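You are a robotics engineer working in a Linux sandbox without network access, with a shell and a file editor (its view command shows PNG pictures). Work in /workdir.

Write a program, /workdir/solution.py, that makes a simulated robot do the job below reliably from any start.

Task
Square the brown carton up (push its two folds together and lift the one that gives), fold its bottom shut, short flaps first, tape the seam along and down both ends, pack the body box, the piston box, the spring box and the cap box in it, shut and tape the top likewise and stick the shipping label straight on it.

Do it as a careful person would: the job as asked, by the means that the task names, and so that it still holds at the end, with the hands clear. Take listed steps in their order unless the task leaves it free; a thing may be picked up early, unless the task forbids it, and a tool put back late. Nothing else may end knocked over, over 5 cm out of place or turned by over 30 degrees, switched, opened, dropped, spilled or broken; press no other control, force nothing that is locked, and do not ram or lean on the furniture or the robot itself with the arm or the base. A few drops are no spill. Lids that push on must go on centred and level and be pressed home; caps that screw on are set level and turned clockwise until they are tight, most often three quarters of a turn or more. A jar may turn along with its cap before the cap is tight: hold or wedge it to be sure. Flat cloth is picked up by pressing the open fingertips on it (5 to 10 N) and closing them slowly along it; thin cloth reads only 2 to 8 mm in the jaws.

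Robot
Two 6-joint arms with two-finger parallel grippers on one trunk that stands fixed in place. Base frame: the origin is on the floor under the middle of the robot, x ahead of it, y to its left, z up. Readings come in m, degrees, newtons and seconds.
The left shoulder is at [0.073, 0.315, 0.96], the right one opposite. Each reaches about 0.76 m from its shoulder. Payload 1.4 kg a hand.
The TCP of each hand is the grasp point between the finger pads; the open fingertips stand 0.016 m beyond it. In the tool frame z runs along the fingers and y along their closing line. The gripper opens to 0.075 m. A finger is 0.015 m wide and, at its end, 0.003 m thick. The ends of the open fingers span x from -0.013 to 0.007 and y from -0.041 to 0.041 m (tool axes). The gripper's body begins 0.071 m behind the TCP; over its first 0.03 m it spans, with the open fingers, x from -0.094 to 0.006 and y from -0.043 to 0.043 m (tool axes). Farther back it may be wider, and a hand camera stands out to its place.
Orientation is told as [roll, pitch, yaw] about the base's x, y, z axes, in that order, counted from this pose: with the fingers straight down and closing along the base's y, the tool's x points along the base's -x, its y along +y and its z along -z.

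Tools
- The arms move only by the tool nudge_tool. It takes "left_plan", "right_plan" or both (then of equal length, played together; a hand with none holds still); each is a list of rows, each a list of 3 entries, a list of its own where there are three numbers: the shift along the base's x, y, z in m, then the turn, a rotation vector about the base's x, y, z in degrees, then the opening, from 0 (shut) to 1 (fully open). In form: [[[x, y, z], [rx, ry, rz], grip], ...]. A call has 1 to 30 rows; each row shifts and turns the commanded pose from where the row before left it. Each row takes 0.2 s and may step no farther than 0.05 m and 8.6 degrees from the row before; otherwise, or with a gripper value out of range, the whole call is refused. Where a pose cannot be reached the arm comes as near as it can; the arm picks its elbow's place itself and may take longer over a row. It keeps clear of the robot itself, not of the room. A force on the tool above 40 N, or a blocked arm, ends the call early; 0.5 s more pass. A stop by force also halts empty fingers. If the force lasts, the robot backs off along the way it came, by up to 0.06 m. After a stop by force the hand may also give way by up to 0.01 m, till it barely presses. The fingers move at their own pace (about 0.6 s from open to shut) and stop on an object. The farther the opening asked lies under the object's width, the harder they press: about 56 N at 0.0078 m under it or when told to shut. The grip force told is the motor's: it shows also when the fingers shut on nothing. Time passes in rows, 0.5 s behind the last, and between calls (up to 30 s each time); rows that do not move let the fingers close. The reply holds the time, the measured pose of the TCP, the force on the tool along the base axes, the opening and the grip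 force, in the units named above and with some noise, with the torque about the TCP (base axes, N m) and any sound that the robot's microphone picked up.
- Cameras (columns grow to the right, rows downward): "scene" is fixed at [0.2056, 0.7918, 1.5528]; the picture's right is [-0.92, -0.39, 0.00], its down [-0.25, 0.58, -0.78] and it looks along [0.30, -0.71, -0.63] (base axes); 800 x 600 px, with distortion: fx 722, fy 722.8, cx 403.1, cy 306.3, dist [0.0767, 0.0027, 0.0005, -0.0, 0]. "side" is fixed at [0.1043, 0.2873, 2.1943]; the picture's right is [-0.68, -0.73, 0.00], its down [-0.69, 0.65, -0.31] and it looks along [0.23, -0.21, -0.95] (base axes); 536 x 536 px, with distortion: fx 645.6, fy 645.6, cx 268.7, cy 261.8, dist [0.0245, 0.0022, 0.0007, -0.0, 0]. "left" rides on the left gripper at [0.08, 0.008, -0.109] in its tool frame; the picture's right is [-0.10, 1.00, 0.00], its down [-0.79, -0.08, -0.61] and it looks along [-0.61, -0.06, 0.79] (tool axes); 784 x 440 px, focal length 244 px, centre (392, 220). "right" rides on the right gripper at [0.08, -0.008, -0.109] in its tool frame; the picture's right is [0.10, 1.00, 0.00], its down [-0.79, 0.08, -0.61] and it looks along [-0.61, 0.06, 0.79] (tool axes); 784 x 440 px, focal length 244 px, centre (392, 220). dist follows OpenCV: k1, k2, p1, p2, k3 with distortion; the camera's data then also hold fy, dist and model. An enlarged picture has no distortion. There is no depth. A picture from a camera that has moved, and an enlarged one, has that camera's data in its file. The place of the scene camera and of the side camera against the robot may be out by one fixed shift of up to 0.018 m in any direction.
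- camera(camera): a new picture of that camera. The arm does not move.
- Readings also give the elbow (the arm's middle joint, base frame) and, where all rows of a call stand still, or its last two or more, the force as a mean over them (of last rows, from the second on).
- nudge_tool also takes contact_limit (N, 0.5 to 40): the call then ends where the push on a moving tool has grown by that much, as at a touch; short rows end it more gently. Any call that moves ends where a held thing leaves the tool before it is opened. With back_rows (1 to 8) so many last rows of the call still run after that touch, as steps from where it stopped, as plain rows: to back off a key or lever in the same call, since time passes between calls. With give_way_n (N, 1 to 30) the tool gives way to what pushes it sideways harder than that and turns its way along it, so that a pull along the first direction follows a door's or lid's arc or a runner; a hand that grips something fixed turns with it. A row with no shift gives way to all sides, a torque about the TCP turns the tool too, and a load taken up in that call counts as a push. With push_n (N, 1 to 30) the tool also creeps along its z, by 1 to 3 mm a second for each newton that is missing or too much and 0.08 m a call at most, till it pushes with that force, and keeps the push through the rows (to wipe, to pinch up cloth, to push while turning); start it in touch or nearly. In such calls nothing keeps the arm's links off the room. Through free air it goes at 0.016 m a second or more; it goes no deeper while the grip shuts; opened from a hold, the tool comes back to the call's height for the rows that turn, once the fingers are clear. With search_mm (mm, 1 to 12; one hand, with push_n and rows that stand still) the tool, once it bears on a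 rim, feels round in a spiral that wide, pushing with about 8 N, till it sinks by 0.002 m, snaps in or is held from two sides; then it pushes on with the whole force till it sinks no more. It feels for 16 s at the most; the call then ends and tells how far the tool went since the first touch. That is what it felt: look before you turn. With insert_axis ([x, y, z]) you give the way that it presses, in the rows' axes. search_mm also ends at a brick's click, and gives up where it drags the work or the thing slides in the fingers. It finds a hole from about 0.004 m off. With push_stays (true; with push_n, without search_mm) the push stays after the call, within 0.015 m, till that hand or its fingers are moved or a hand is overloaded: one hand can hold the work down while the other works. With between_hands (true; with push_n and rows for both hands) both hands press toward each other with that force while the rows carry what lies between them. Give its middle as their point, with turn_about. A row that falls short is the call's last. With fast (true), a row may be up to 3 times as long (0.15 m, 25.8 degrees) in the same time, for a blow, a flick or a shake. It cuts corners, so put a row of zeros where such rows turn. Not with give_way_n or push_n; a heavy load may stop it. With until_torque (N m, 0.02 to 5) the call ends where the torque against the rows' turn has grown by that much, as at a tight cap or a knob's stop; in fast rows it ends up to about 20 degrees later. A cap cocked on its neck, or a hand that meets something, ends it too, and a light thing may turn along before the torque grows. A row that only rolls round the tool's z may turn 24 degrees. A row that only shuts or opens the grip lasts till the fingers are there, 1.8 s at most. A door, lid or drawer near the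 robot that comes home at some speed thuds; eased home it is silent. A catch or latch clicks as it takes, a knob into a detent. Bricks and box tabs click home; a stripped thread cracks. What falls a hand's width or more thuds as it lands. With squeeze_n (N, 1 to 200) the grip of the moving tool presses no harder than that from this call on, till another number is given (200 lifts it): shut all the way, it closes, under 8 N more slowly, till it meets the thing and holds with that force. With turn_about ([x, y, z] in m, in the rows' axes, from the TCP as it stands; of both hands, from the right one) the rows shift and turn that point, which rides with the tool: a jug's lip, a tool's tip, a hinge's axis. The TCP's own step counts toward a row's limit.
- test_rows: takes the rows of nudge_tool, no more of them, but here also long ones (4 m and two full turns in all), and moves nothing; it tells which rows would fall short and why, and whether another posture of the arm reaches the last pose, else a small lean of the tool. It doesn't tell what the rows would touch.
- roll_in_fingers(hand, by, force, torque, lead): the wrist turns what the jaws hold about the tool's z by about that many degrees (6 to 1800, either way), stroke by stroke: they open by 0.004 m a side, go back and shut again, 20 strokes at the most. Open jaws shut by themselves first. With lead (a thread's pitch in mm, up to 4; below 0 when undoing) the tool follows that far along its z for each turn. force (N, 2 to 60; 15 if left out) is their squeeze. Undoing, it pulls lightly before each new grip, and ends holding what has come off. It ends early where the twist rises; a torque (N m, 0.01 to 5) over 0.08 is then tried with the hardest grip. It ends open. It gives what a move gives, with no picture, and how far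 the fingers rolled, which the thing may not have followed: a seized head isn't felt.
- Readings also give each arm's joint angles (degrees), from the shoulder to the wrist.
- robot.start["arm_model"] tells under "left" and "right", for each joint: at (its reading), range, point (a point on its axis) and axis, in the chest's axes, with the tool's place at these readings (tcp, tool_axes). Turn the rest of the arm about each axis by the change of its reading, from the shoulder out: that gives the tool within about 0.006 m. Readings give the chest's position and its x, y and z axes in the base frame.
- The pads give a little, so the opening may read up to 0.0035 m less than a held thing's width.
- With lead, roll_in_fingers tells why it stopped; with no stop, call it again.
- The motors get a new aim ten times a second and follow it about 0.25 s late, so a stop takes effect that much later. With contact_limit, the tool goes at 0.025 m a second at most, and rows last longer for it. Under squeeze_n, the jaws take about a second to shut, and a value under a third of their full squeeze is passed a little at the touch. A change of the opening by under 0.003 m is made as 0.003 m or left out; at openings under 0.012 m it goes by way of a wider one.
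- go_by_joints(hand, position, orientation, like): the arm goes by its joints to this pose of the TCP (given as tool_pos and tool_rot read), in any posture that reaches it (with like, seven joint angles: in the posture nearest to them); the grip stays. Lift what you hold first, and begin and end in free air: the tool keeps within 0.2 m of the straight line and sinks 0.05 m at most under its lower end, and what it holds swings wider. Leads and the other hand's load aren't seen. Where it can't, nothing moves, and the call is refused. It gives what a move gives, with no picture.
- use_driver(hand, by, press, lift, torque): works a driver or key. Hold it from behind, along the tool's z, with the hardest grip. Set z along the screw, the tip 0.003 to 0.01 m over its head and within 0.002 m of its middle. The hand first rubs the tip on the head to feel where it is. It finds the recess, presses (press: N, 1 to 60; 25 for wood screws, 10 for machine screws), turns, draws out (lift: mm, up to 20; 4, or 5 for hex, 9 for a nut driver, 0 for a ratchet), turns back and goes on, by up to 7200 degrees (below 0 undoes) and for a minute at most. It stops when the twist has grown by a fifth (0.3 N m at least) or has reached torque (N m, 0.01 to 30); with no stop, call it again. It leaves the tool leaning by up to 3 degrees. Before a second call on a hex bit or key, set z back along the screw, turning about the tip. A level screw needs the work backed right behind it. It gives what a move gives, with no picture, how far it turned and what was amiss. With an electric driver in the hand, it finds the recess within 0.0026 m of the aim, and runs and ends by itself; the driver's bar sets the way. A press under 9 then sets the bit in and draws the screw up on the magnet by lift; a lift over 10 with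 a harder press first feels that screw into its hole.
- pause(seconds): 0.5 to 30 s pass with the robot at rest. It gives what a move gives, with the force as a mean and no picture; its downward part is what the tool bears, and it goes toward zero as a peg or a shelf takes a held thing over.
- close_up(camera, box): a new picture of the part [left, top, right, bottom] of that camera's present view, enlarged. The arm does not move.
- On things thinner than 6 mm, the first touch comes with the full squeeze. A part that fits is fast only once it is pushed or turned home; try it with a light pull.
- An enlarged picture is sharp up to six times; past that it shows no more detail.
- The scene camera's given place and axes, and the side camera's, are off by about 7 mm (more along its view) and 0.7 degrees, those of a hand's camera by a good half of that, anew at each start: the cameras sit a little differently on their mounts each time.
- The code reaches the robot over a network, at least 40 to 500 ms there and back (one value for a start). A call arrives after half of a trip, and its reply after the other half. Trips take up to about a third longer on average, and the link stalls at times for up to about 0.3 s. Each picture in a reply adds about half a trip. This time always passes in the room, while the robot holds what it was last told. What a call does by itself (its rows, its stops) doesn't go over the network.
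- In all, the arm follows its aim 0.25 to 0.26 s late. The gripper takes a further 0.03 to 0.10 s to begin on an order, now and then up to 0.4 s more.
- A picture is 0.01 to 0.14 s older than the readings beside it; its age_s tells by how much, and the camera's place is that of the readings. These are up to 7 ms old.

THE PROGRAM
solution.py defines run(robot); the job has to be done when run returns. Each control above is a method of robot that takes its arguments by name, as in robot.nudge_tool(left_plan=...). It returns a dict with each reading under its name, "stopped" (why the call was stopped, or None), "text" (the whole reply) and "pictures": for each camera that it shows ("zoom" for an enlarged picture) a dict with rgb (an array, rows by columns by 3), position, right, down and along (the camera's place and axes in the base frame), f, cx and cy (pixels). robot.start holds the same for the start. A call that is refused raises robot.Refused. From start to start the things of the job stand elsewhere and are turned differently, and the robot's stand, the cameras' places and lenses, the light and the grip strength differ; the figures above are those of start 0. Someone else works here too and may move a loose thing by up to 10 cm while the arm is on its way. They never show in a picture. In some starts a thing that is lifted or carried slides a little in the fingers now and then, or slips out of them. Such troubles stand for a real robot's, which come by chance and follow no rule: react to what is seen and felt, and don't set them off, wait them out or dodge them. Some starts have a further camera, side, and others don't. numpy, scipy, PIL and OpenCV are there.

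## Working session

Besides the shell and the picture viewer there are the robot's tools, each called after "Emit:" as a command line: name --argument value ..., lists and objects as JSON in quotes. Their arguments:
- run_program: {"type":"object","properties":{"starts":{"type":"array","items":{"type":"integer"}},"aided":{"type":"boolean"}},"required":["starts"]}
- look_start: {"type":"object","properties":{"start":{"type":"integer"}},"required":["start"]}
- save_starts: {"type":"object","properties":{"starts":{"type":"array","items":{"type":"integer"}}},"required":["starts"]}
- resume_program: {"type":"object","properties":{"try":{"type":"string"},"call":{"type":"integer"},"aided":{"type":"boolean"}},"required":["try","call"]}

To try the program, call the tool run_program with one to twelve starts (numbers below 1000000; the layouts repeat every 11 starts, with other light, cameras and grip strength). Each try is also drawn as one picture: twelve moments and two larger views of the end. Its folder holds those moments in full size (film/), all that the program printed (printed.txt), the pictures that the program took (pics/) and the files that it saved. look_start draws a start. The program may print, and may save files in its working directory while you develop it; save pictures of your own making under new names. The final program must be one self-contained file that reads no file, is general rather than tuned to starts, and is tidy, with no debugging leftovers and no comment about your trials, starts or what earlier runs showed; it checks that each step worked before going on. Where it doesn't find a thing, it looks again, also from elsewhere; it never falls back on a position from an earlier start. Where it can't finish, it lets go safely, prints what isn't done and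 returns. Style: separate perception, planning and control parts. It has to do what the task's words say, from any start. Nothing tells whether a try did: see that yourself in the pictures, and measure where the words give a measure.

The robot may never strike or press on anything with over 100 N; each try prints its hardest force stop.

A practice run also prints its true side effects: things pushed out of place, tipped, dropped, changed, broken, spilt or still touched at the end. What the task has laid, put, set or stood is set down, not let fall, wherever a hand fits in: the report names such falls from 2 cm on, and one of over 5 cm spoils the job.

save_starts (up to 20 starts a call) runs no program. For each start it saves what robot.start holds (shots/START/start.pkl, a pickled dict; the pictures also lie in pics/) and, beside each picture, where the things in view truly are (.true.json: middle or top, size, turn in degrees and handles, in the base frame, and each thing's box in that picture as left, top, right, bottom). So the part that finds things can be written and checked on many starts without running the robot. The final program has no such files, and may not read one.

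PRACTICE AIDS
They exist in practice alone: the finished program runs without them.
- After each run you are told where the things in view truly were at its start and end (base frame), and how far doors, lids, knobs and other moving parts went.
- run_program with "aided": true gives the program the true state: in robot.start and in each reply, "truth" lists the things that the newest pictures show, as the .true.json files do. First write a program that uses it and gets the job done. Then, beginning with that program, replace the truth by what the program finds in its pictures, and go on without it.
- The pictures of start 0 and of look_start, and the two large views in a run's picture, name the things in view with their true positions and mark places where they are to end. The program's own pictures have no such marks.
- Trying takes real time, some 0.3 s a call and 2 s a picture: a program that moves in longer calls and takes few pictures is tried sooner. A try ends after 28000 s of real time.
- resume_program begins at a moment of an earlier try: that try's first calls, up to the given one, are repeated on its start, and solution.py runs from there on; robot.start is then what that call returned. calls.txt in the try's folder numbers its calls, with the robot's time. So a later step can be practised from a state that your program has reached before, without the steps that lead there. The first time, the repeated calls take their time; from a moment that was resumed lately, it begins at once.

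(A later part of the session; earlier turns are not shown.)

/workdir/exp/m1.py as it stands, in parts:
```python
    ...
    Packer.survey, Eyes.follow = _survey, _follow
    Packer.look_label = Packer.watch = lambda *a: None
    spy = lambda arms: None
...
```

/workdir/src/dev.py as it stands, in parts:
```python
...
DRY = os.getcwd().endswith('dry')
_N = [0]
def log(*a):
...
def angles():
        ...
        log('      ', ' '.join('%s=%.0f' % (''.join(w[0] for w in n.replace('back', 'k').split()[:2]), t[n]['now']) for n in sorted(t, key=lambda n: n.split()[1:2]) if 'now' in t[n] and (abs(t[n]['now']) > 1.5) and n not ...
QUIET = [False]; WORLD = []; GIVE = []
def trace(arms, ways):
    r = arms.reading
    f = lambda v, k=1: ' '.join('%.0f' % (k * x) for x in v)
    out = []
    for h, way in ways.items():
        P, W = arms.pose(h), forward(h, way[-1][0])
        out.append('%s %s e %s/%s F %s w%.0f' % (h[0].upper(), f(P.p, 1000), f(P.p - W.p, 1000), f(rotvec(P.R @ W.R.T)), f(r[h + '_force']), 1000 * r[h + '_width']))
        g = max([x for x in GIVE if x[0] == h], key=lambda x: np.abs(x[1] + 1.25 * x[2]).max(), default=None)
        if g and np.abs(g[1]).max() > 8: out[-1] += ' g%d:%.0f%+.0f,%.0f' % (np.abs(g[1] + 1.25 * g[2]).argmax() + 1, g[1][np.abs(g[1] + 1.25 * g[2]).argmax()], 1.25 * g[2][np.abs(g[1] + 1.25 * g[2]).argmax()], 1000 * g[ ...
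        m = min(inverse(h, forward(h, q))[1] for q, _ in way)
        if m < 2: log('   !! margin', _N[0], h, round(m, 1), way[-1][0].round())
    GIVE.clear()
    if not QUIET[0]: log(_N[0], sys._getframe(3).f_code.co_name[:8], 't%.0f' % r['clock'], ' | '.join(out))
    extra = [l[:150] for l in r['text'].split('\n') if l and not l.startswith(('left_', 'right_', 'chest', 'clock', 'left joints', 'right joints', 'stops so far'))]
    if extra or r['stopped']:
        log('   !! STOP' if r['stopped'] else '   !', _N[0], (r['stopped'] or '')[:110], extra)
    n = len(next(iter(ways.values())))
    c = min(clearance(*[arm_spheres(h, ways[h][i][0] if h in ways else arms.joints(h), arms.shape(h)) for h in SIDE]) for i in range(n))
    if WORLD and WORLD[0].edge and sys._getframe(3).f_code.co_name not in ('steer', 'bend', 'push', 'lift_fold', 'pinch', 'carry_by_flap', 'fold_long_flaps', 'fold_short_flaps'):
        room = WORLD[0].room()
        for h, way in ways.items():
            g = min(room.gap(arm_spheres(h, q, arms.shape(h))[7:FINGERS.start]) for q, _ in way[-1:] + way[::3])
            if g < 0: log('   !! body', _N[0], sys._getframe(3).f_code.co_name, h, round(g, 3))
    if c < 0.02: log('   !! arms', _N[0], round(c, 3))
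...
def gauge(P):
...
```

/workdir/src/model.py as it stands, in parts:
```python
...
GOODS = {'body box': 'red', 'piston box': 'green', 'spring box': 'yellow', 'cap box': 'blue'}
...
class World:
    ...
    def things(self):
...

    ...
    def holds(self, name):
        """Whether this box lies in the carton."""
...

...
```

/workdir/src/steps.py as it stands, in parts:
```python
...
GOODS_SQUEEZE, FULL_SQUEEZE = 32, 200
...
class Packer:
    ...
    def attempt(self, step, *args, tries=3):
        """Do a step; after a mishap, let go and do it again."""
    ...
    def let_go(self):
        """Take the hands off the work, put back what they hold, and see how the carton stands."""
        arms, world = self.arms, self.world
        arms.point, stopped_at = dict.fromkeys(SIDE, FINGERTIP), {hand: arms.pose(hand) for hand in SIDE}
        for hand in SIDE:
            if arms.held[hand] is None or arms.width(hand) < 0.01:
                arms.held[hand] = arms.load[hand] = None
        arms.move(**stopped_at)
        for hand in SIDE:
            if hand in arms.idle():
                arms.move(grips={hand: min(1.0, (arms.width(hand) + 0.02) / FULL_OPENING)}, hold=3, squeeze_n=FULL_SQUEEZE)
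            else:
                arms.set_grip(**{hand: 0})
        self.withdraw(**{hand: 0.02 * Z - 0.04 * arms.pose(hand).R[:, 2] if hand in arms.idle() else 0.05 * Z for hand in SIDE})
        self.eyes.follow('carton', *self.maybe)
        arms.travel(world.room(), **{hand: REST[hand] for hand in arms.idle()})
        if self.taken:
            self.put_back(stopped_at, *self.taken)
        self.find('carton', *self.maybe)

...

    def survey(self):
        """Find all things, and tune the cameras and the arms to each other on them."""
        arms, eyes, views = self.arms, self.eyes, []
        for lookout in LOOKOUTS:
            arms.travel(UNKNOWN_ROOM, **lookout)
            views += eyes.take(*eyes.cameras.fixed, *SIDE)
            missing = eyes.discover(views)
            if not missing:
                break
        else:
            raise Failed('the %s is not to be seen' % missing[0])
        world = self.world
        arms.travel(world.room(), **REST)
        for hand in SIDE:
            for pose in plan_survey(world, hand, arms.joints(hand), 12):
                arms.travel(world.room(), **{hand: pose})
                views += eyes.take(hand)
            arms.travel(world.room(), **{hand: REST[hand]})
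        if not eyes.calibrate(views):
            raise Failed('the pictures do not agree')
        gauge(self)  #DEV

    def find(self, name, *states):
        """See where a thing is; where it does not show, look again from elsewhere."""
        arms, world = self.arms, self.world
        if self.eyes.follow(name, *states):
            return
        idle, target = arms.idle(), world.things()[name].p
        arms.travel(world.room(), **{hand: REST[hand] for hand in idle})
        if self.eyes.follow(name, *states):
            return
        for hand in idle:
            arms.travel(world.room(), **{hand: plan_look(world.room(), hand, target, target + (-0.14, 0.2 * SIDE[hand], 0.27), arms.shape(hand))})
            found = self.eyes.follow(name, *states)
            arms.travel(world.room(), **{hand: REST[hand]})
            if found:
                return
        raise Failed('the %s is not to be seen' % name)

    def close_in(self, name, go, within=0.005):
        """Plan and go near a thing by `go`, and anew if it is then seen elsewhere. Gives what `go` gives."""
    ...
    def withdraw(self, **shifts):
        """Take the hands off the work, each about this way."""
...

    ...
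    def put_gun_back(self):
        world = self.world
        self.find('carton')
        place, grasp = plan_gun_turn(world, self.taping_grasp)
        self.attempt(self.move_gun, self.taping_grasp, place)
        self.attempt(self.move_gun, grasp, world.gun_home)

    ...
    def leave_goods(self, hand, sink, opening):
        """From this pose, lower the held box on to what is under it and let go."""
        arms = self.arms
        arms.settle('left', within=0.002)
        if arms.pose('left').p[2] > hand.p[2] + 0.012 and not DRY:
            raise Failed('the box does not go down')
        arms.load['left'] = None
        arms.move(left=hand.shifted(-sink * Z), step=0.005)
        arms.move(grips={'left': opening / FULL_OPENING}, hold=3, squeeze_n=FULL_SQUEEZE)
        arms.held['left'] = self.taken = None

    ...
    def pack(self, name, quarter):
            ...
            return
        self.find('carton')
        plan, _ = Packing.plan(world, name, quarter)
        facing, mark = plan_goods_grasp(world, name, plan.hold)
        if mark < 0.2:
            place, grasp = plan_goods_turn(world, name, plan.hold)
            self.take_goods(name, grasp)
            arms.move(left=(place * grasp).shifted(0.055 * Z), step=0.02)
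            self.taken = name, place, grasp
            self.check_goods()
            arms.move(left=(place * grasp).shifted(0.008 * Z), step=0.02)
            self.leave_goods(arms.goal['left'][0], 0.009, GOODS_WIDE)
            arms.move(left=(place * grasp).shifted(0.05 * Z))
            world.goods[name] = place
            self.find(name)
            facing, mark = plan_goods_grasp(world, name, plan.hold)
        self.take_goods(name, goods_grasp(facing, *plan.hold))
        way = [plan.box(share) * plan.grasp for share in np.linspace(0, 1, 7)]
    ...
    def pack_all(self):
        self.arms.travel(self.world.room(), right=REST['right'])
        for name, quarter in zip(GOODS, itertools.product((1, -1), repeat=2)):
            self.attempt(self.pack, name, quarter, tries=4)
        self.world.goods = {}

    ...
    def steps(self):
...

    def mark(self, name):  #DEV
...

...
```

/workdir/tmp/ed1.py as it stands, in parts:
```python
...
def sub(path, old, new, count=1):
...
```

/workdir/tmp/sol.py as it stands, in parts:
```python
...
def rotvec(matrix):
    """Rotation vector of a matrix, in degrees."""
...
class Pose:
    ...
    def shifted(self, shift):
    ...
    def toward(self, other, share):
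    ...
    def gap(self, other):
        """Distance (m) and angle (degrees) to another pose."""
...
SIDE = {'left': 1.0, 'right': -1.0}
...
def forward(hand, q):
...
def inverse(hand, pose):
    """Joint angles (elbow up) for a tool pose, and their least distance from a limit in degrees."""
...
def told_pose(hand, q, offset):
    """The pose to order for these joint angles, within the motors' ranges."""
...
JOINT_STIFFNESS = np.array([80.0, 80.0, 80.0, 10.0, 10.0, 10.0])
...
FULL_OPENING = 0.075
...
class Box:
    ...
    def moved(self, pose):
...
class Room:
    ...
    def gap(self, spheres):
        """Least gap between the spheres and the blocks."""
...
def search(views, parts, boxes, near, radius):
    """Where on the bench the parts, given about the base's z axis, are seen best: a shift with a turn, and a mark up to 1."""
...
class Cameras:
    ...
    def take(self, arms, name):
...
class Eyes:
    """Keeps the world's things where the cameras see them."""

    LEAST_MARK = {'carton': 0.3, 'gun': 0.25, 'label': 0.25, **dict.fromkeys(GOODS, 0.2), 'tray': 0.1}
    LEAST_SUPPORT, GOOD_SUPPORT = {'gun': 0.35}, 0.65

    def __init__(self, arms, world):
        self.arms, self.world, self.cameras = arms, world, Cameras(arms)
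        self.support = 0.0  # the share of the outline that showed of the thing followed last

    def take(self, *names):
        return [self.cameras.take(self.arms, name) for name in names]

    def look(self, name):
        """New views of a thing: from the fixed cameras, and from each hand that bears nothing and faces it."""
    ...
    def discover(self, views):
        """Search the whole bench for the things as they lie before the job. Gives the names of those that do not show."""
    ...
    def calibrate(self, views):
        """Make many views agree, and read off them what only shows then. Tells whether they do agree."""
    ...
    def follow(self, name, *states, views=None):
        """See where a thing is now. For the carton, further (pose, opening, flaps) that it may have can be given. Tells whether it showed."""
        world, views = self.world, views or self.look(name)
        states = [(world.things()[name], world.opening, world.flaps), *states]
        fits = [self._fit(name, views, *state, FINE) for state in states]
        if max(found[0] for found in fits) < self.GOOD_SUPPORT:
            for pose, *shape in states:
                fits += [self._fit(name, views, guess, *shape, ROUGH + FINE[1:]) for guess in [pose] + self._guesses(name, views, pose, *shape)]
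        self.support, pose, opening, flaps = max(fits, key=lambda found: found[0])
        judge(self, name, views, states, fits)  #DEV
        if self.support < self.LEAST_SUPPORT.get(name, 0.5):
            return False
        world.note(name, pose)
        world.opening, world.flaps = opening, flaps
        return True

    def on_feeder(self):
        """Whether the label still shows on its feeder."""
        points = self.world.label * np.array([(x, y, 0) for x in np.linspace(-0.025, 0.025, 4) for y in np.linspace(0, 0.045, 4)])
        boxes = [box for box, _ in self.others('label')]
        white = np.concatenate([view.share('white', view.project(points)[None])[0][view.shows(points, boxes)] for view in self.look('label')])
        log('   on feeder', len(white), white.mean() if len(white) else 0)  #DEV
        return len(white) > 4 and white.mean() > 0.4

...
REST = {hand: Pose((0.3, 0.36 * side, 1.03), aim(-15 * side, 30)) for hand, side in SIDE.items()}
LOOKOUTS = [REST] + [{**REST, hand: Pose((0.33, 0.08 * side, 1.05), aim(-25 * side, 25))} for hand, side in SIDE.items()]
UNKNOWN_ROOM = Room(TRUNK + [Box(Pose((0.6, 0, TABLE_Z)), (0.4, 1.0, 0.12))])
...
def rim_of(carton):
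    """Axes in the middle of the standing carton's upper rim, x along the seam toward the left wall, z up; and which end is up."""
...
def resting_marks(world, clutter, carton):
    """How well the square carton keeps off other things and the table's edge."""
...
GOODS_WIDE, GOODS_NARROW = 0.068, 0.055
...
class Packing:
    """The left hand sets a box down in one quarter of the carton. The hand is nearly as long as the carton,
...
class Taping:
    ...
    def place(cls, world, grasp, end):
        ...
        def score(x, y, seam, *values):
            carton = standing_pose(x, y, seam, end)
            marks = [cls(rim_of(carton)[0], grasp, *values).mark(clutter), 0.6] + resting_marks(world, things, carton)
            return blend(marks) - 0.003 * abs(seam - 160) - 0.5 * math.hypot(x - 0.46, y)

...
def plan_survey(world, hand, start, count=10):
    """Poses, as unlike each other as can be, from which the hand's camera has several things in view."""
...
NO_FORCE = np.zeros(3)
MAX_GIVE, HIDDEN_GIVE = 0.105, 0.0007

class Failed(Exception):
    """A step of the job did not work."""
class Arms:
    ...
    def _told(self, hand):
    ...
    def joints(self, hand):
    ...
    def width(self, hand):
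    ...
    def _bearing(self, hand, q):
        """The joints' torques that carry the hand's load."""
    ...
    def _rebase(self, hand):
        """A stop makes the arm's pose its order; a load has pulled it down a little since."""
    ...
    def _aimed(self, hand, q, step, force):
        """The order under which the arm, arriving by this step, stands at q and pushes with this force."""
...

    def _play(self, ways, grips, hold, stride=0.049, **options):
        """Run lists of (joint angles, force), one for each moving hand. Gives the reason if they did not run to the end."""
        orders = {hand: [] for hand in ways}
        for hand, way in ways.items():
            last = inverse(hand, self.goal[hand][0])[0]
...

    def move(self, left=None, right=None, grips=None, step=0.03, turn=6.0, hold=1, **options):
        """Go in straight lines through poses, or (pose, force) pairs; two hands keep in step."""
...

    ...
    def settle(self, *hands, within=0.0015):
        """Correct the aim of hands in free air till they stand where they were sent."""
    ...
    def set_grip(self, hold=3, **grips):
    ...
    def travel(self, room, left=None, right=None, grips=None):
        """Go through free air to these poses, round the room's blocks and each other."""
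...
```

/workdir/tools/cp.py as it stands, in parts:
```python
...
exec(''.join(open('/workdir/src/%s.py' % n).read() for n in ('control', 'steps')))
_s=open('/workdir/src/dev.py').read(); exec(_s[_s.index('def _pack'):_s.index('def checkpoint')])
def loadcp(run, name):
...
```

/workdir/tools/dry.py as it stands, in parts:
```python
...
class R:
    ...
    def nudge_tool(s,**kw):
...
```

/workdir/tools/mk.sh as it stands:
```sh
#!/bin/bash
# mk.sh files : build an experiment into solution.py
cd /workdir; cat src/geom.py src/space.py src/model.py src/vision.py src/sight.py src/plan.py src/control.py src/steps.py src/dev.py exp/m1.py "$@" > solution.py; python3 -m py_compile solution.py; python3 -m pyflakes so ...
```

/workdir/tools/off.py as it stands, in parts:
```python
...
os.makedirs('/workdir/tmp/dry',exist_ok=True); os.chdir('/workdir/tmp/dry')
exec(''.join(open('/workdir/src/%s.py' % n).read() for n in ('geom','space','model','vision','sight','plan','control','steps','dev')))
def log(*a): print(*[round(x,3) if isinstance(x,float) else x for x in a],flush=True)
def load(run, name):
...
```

```bash
cd /workdir; cat tmp/ed1.py | head -20; cat > tmp/e72.py <<'EOF'
exec(open('/workdir/tmp/ed1.py').read())
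C, S, P, V = ('/workdir/src/%s.py' % n for n in ('control', 'steps', 'plan', 'sight'))
def rep(path, a, b):
    t = open(path).read(); assert t.count(a) == 1, (t.count(a), a); open(path, 'w').write(t.replace(a, b))
def span(path, a, b, new):
    t = open(path).read(); i = t.index(a); j = t.index(b, i); open(path, 'w').write(t[:i] + new + t[j:])
rep(C, "MAX_GIVE, HIDDEN_GIVE = 0.105, 0.0007", "MAX_GIVE, HIDDEN_GIVE = 0.098, 0.0007\nMAX_LAG = 0.05  # a loaded arm that rests much farther than this from its order counts as blocked")
span(C, "    def _play(self", "    def move(self", '''    def _eased(self, hand, q):
        """An order that leaves a loaded arm standing at q without lagging too far: friction holds it there."""
        order, here = self.order[hand], told_pose(hand, q, self.offset[hand])
        least = told_pose(hand, q + np.degrees(self._bearing(hand, q) / JOINT_STIFFNESS), self.offset[hand])
        lag, sag = order.gap(here)[0], least.gap(here)[0]
        return order.toward(least, min(1.0, (lag - MAX_LAG) / (lag - sag))) if self.load[hand] and lag > max(MAX_LAG, sag) + 0.002 else order

    def _row_count(self, aims, stride):
        gaps = [self.order[hand].gap(aim) for hand, aim in aims.items()]
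        return max(1, *(math.ceil(max(distance, angle / 172) / stride) for distance, angle in gaps))

    def _extend(self, plans, aims, count):
        """Add so many rows that take the hands' orders to these aims."""
        for hand, aim in aims.items():
            order, self.order[hand] = self.order[hand], aim
            plans[hand] += [[((aim.p - order.p) / count).tolist(), (rotvec(aim.R @ order.R.T) / count).tolist(), float(self.grip[hand])]] * count

    def _send(self, plans, ends, hold, options):
        """Run rows that end at these joint angles. Gives the reason if they did not run to the end."""
        eased = {hand: self._eased(hand, q) for hand, q in ends.items()}
        easing = any(eased[hand] is not self.order[hand] for hand in ends)
        if hold or easing:
            self._extend(plans, {hand: self.order[hand] for hand in ends}, max(hold, 2 * easing))
        if easing:
            self._extend(plans, eased, self._row_count(eased, 0.049))
        self.reading = self.robot.nudge_tool(**{hand + '_plan': rows for hand, rows in plans.items()}, **options)
        LAG[:] = [easing, {hand: self.order[hand].gap(self._told(hand))[0] for hand in ends if self.load[hand]}]  #DEV
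        text = self.reading['text']
        self.sounds += ''.join(line for line in text.splitlines() if line.startswith('heard'))
        for hand in SIDE:
            if self.reading['stopped'] or hand + ' hand out of reach' in text:
                self._rebase(hand)
        return self.reading['stopped'] or ('out of reach' if 'out of reach' in text else None)

    def _play(self, ways, grips, hold, stride=0.049, **options):
        """Run lists of (joint angles, force), one for each moving hand. Gives the reason if they did not run to the end."""
        orders = {hand: [] for hand in ways}
        for hand, way in ways.items():
            last = inverse(hand, self.goal[hand][0])[0]
            for q, force in way:
                orders[hand].append(self._aimed(hand, q, q - last, force))
                last = q
            self.goal[hand] = (forward(hand, last), way[-1][1])
            self.grip[hand] = grips.get(hand, self.grip[hand])
        plans, rows, stop = {hand: [] for hand in ways}, 0, None
        room = 30 - max(hold, 2) - 2
        for k in range(len(next(iter(orders.values())))):
            aims = {hand: orders[hand][k] for hand in ways}
            if rows and rows + self._row_count(aims, stride) > room:
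                stop = self._send(plans, {hand: way[k - 1][0] for hand, way in ways.items()}, 0, options)
                plans, rows = {hand: [] for hand in ways}, 0
                if stop:
                    break
            count = max(min(self._row_count(aims, stride), room), self._row_count(aims, 0.049))
            self._extend(plans, aims, count)
            rows += count
        else:
            stop = self._send(plans, {hand: way[-1][0] for hand, way in ways.items()}, hold, options)
        trace(self, ways)  #DEV
        return stop

''')
rep('/workdir/src/dev.py', "GIVE = []", "GIVE = []; LAG = [0, {}]")
rep('/workdir/src/dev.py', "        m = min(inverse(h, forward(h, q))[1]", "        if LAG[1].get(h, 0) > 0.045: out[-1] += ' lag%.0f%s' % (1000 * LAG[1][h], '*' * LAG[0])\n        m = min(inverse(h, forward(h, q))[1]")
# let go: look at the width only after the fingers have shut
span(S, "        for hand in SIDE:\n            if arms.held[hand] is None or arms.width", "        self.withdraw(**{hand: 0.02", '''        arms.load.update({hand: None for hand in SIDE if arms.held[hand] is None or arms.width(hand) < 0.01})
        arms.move(**stopped_at)
        for hand in SIDE:
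            if arms.held[hand] is not None:
                arms.set_grip(hold=6, **{hand: 0})
            if arms.held[hand] is None or arms.width(hand) < 0.01:
                arms.held[hand] = arms.load[hand] = None
                arms.move(grips={hand: min(1.0, (arms.width(hand) + 0.02) / FULL_OPENING)}, hold=3, squeeze_n=FULL_SQUEEZE)
''')
span(S, "    def survey(self)", "    def find(self", '''    def survey(self):
        """Find all things, and tune the cameras and the arms to each other on them; anew if one is moved meanwhile."""
        arms, eyes, world, views = self.arms, self.eyes, self.world, []
        for lookout in LOOKOUTS:
            arms.travel(UNKNOWN_ROOM, **lookout)
            views += eyes.take(*eyes.cameras.fixed, *SIDE)
            missing = eyes.discover(views)
            if not missing:
                break
        else:
            raise Failed('the %s is not to be seen' % missing[0])
        arms.travel(world.room(), **REST)
        for _ in range(3):
            for hand in SIDE:
                for pose in plan_survey(world, hand, arms.joints(hand), 12):
                    arms.travel(world.room(), **{hand: pose})
                    views += eyes.take(hand)
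                arms.travel(world.room(), **{hand: REST[hand]})
            agreed = eyes.calibrate(views)
            views = eyes.take(*eyes.cameras.fixed, *SIDE)
            if not eyes.review(['carton', 'gun', 'label', *GOODS], views) and agreed:
                gauge(self)  #DEV
                return
            log('!! RETRY', _N[0], 'survey', agreed)  #DEV
        raise Failed('the pictures do not agree')

''')
rep(V, '''    def on_feeder(self):''', '''    def review(self, names, views):
        """Follow these things in these views. Tells whether one of them has been moved."""
        before = self.world.things()
        for name in names:
            self.follow(name, views=views)
        return any(before[name].gap(self.world.things()[name])[0] > 0.015 for name in names)

    def on_feeder(self):''')
rep(V, "        self.support, pose, opening, flaps = max(fits, key=lambda found: found[0])", "        self.support, pose, opening, flaps = max(fits, key=lambda found: found[0] + self.TRUST * (found is fits[0]))")
rep(V, "    LEAST_SUPPORT, GOOD_SUPPORT = {'gun': 0.35}, 0.65\n", "    LEAST_SUPPORT, GOOD_SUPPORT = {'gun': 0.35}, 0.65\n    TRUST = 0.03  # by how much another state has to fit better than the expected one\n")
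rep(S, '''        self.find('carton')
        plan, _ = Packing.plan(world, name, quarter)
''', '''        self.find('carton')
        self.eyes.review([other for other in GOODS if not world.holds(other)], self.eyes.look(name))
        plan, _ = Packing.plan(world, name, quarter)
''')
rep(S, '''        arms, world = self.arms, self.world
        self.close_in(name, lambda: arms.travel(world.room(), left=(world.goods[name] * grasp).shifted(0.05 * Z), grips={'left': GOODS_WIDE / FULL_OPENING}), 0.012)
        hand = world.goods[name] * grasp
''', '''        arms, world, before = self.arms, self.world, self.world.goods[name]

        def go():
            if before.gap(world.goods[name])[0] > 0.02:
                raise Failed('the %s has been moved' % name)
            arms.travel(world.room(), left=(world.goods[name] * grasp).shifted(0.05 * Z), grips={'left': GOODS_WIDE / FULL_OPENING})

        self.close_in(name, go, 0.012)
        hand = world.goods[name] * grasp
''')
rep(S, "self.attempt(self.pack, name, quarter, tries=4)", "self.attempt(self.pack, name, quarter, tries=5)")
rep(S, '''        arms = self.arms
        arms.settle('left', within=0.002)
        if arms.pose('left').p[2] > hand.p[2] + 0.012 and not DRY:
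            raise Failed('the box does not go down')
''', '''        arms = self.arms
        if arms.pose('left').p[2] < hand.p[2] + 0.012:
            arms.settle('left', within=0.002)
        if arms.pose('left').p[2] > hand.p[2] + 0.012 and not DRY:
            raise Failed('the box does not go down')
''')
rep(P, '''            marks = [cls(rim_of(carton)[0], grasp, *values).mark(clutter), 0.6] + resting_marks(world, things, carton)
''', '''            plan = cls(rim_of(carton)[0], grasp, *values)
            farthest = plan.hand(-cls.END - 0.022, 0.01).shifted(0.012 * X)
            marks = [plan.mark(clutter), (inverse('right', farthest)[1] - 2) / 14, 0.6] + resting_marks(world, things, carton)
''')
EOF
python3 tmp/e72.py; sed -n 40,62p src/steps.py; grep -n "def holds" -A8 src/model.py;  grep -n "def things" -A8 src/model.py; grep -h "leave_go\|move " runs/071_start3[45]/log.txt | head -0; grep -B3 -h "w5[0-9]$" runs/071_start38/log.txt | awk '$1>400 && $1<660' | cut -c1-90 | head -30
```

```text
import re
def sub(path, old, new, count=1):
    s = open(path).read()
    assert s.count(old) >= 1, (path, old[:60])
    assert count != 1 or s.count(old) == 1, (path, 'many', old[:60])
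    open(path, 'w').write(s.replace(old, new))
def between(path, start, end, new):
    s = open(path).read()
    i = s.index(start); j = s.index(end, i + 1) if end else len(s)
    open(path, 'w').write(s[:i] + new + s[j:])
        arms, world = self.arms, self.world
        arms.point, stopped_at = dict.fromkeys(SIDE, FINGERTIP), {hand: arms.pose(hand) for hand in SIDE}
        arms.load.update({hand: None for hand in SIDE if arms.held[hand] is None or arms.width(hand) < 0.01})
        arms.move(**stopped_at)
        for hand in SIDE:
            if arms.held[hand] is not None:
                arms.set_grip(hold=6, **{hand: 0})
            if arms.held[hand] is None or arms.width(hand) < 0.01:
                arms.held[hand] = arms.load[hand] = None
                arms.move(grips={hand: min(1.0, (arms.width(hand) + 0.02) / FULL_OPENING)}, hold=3, squeeze_n=FULL_SQUEEZE)
        self.withdraw(**{hand: 0.02 * Z - 0.04 * arms.pose(hand).R[:, 2] if hand in arms.idle() else 0.05 * Z for hand in SIDE})
        self.eyes.follow('carton', *self.maybe)
        arms.travel(world.room(), **{hand: REST[hand] for hand in arms.idle()})
        if self.taken:
            self.put_back(stopped_at, *self.taken)
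        self.find('carton', *self.maybe)

    def put_back(self, stopped_at, name, place, grasp):
        """Return a thing to where it lay, or see where it is if it has left the hand."""
        arms, hand = self.arms, 'right' if name == 'gun' else 'left'
        if arms.held[hand] is None:
            self.taken = None
            below = stopped_at[hand] * grasp.inv()
96:    def holds(self, name):
97-        """Whether this box lies in the carton."""
98-        x, _, z = self.carton.inv() * self.goods[name].p
99-        return abs(x) < LENGTH / 2 and 0 < z < WIDTH
100-
101-    def slack(self):
102-        """By how many degrees the carton's opening may change unnoticed."""
103-        return 0.2 if self.flaps.get(('front', -1), 0) > 70 else 3.0 if self.standing() else 10.0
104-
80:    def things(self):
81-        things = {'carton': self.carton, 'gun': self.gun, 'label': self.label, 'tray': self.tray, **self.goods}
82-        return {name: pose for name, pose in things.items() if pose is not None}
83-
84-    def note(self, name, pose):
85-        if name in GOODS:
86-            self.goods[name] = pose
87-        else:
88-            setattr(self, name, pose)
460 move t968 L 452 26 800 e -3 0 -3/0 0 -0 F -1 -0 -1 w46
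461 move t969 L 455 25 804 e 0 -0 2/0 -0 0 F 1 0 -1 w46
462 move t971 L 455 26 793 e 0 1 2/1 -0 0 F -0 1 3 w46
463 move t973 L 454 28 789 e -1 2 -2/1 0 0 F -0 -0 1 w55
464 move t976 L 452 55 949 e -0 1 -0/0 0 0 F 1 1 -1 w55
522 move t1070 L 404 36 799 e -0 0 -1/0 0 -0 F -0 0 0 w46
523 move t1072 L 406 37 792 e 1 1 4/1 -1 -0 F -2 0 2 w46
524 move t1073 L 407 36 792 e 3 0 3/0 -1 -0 F -1 1 0 w55
525 move t1077 L 418 36 942 e -2 0 -4/1 1 -0 F 1 -0 0 w55
585 move t1176 L 463 76 793 e -2 2 2/-0 1 -0 F -0 -0 2 w46
586 move t1178 L 463 76 788 e -2 2 -3/-0 1 -0 F -1 -0 2 w55
587 move t1182 L 432 47 945 e -1 1 -2/-0 1 0 F -0 0 -1 w55
651 move t1290 L 420 81 797 e 4 -5 8/-1 -1 0 F -1 0 1 w46
652 move t1292 L 421 80 796 e 4 -6 7/-2 -1 0 F 0 -1 1 w55
653 move t1295 L 420 83 947 e -6 1 -5/1 1 -0 F 0 -0 -1 w55
```

```bash
cd /workdir; python3 - <<'EOF'
import re,glob
for f in sorted(glob.glob('runs/071_start*/log.txt')+glob.glob('runs/069_start*/log.txt')):
    L=open(f).read().split('\n'); out=[]
    for i,l in enumerate(L):
        if l.strip().startswith('held'):
            m=re.search(r'L (-?\d+) (-?\d+) (\d+) e (-?\d+) (-?\d+) (-?\d+)/.* F (-?\d+) (-?\d+) (-?\d+)',L[i-1])
            if m and int(m[3])<825:
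                seq=[m[6]]
                for k in range(1,5):
                    n=re.search(r'L (-?\d+) (-?\d+) (\d+) e (-?\d+) (-?\d+) (-?\d+)/.* w(\d+)',L[i+k])
                    if n and int(n[7])<50: seq.append(n[6])
                if int(m[6])>6: out.append('>'.join(seq))
    print(f[5:16],out)
EOF
```

```text
069_start33 []
069_start34 []
069_start35 []
069_start36 []
069_start37 []
069_start38 []
069_start39 []
069_start40 []
069_start41 []
069_start42 []
069_start43 []
071_start33 []
071_start34 []
071_start35 []
071_start36 []
071_start37 []
071_start38 []
071_start39 []
071_start40 []
071_start41 []
071_start42 []
071_start43 []
```

```bash
cd /workdir; python3 - <<'EOF'
exec(open('/workdir/tmp/ed1.py').read())
sub('/workdir/src/steps.py', "            self.taken = name, place, grasp\n", "")
sub('/workdir/exp/m1.py', "    Packer.look_label =", "    Eyes.look = lambda *a: []\n    Packer.look_label =")
EOF
tools/mk.sh exp/j1.py; time tools/dr.sh - 0 10; grep -c "lag" tmp/0dry/log.txt; tail -3 tmp/0dry/log.txt tmp/10dry/log.txt; grep "tape place" tmp/0dry/log.txt tmp/10dry/log.txt
```

```text
0: square 1.252;c 0 R back 1 0.88;tape place 0.198;c 0 L front 1 1.193;tip 0.281;c 180 R L 1 1.188;tape place 0.135;c 180 L front 1 1.19;crease L 1 0.599;label place 0.171;label 1 -1 0.557; margin  arms 
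10: square 0.973;c 0 R back 1 1.156;tape place 0.204;c 0 L front 1 1.183;tip 0.278;c 180 R L 1 1.188;tape place 0.137;c 180 L front 1 1.18;crease L 1 0.62;label place 0.077;label 1 -1 0.44; margin  arms 
0
tmp/0dry/log.txt:   plan tape place [  0.53   0.   160.25  13.91  36.6   55.04   0.06  80.   -42.83 -57.02] 0.198
tmp/0dry/log.txt:   plan tape place [  0.58  -0.01 151.7   12.03  39.04  54.22   0.06  80.   -51.19 -55.47] 0.135
tmp/10dry/log.txt:   plan tape place [  0.51   0.04 160.34  11.4   31.79  54.     0.06  80.   -43.45 -56.4 ] 0.204
tmp/10dry/log.txt:   plan tape place [  0.58   0.03 153.16  13.65  36.11  54.     0.06  80.   -50.76 -51.39] 0.137
real	2m2.496s
user	4m1.098s
sys	0m0.153s
tail: option used in invalid context -- 3
```

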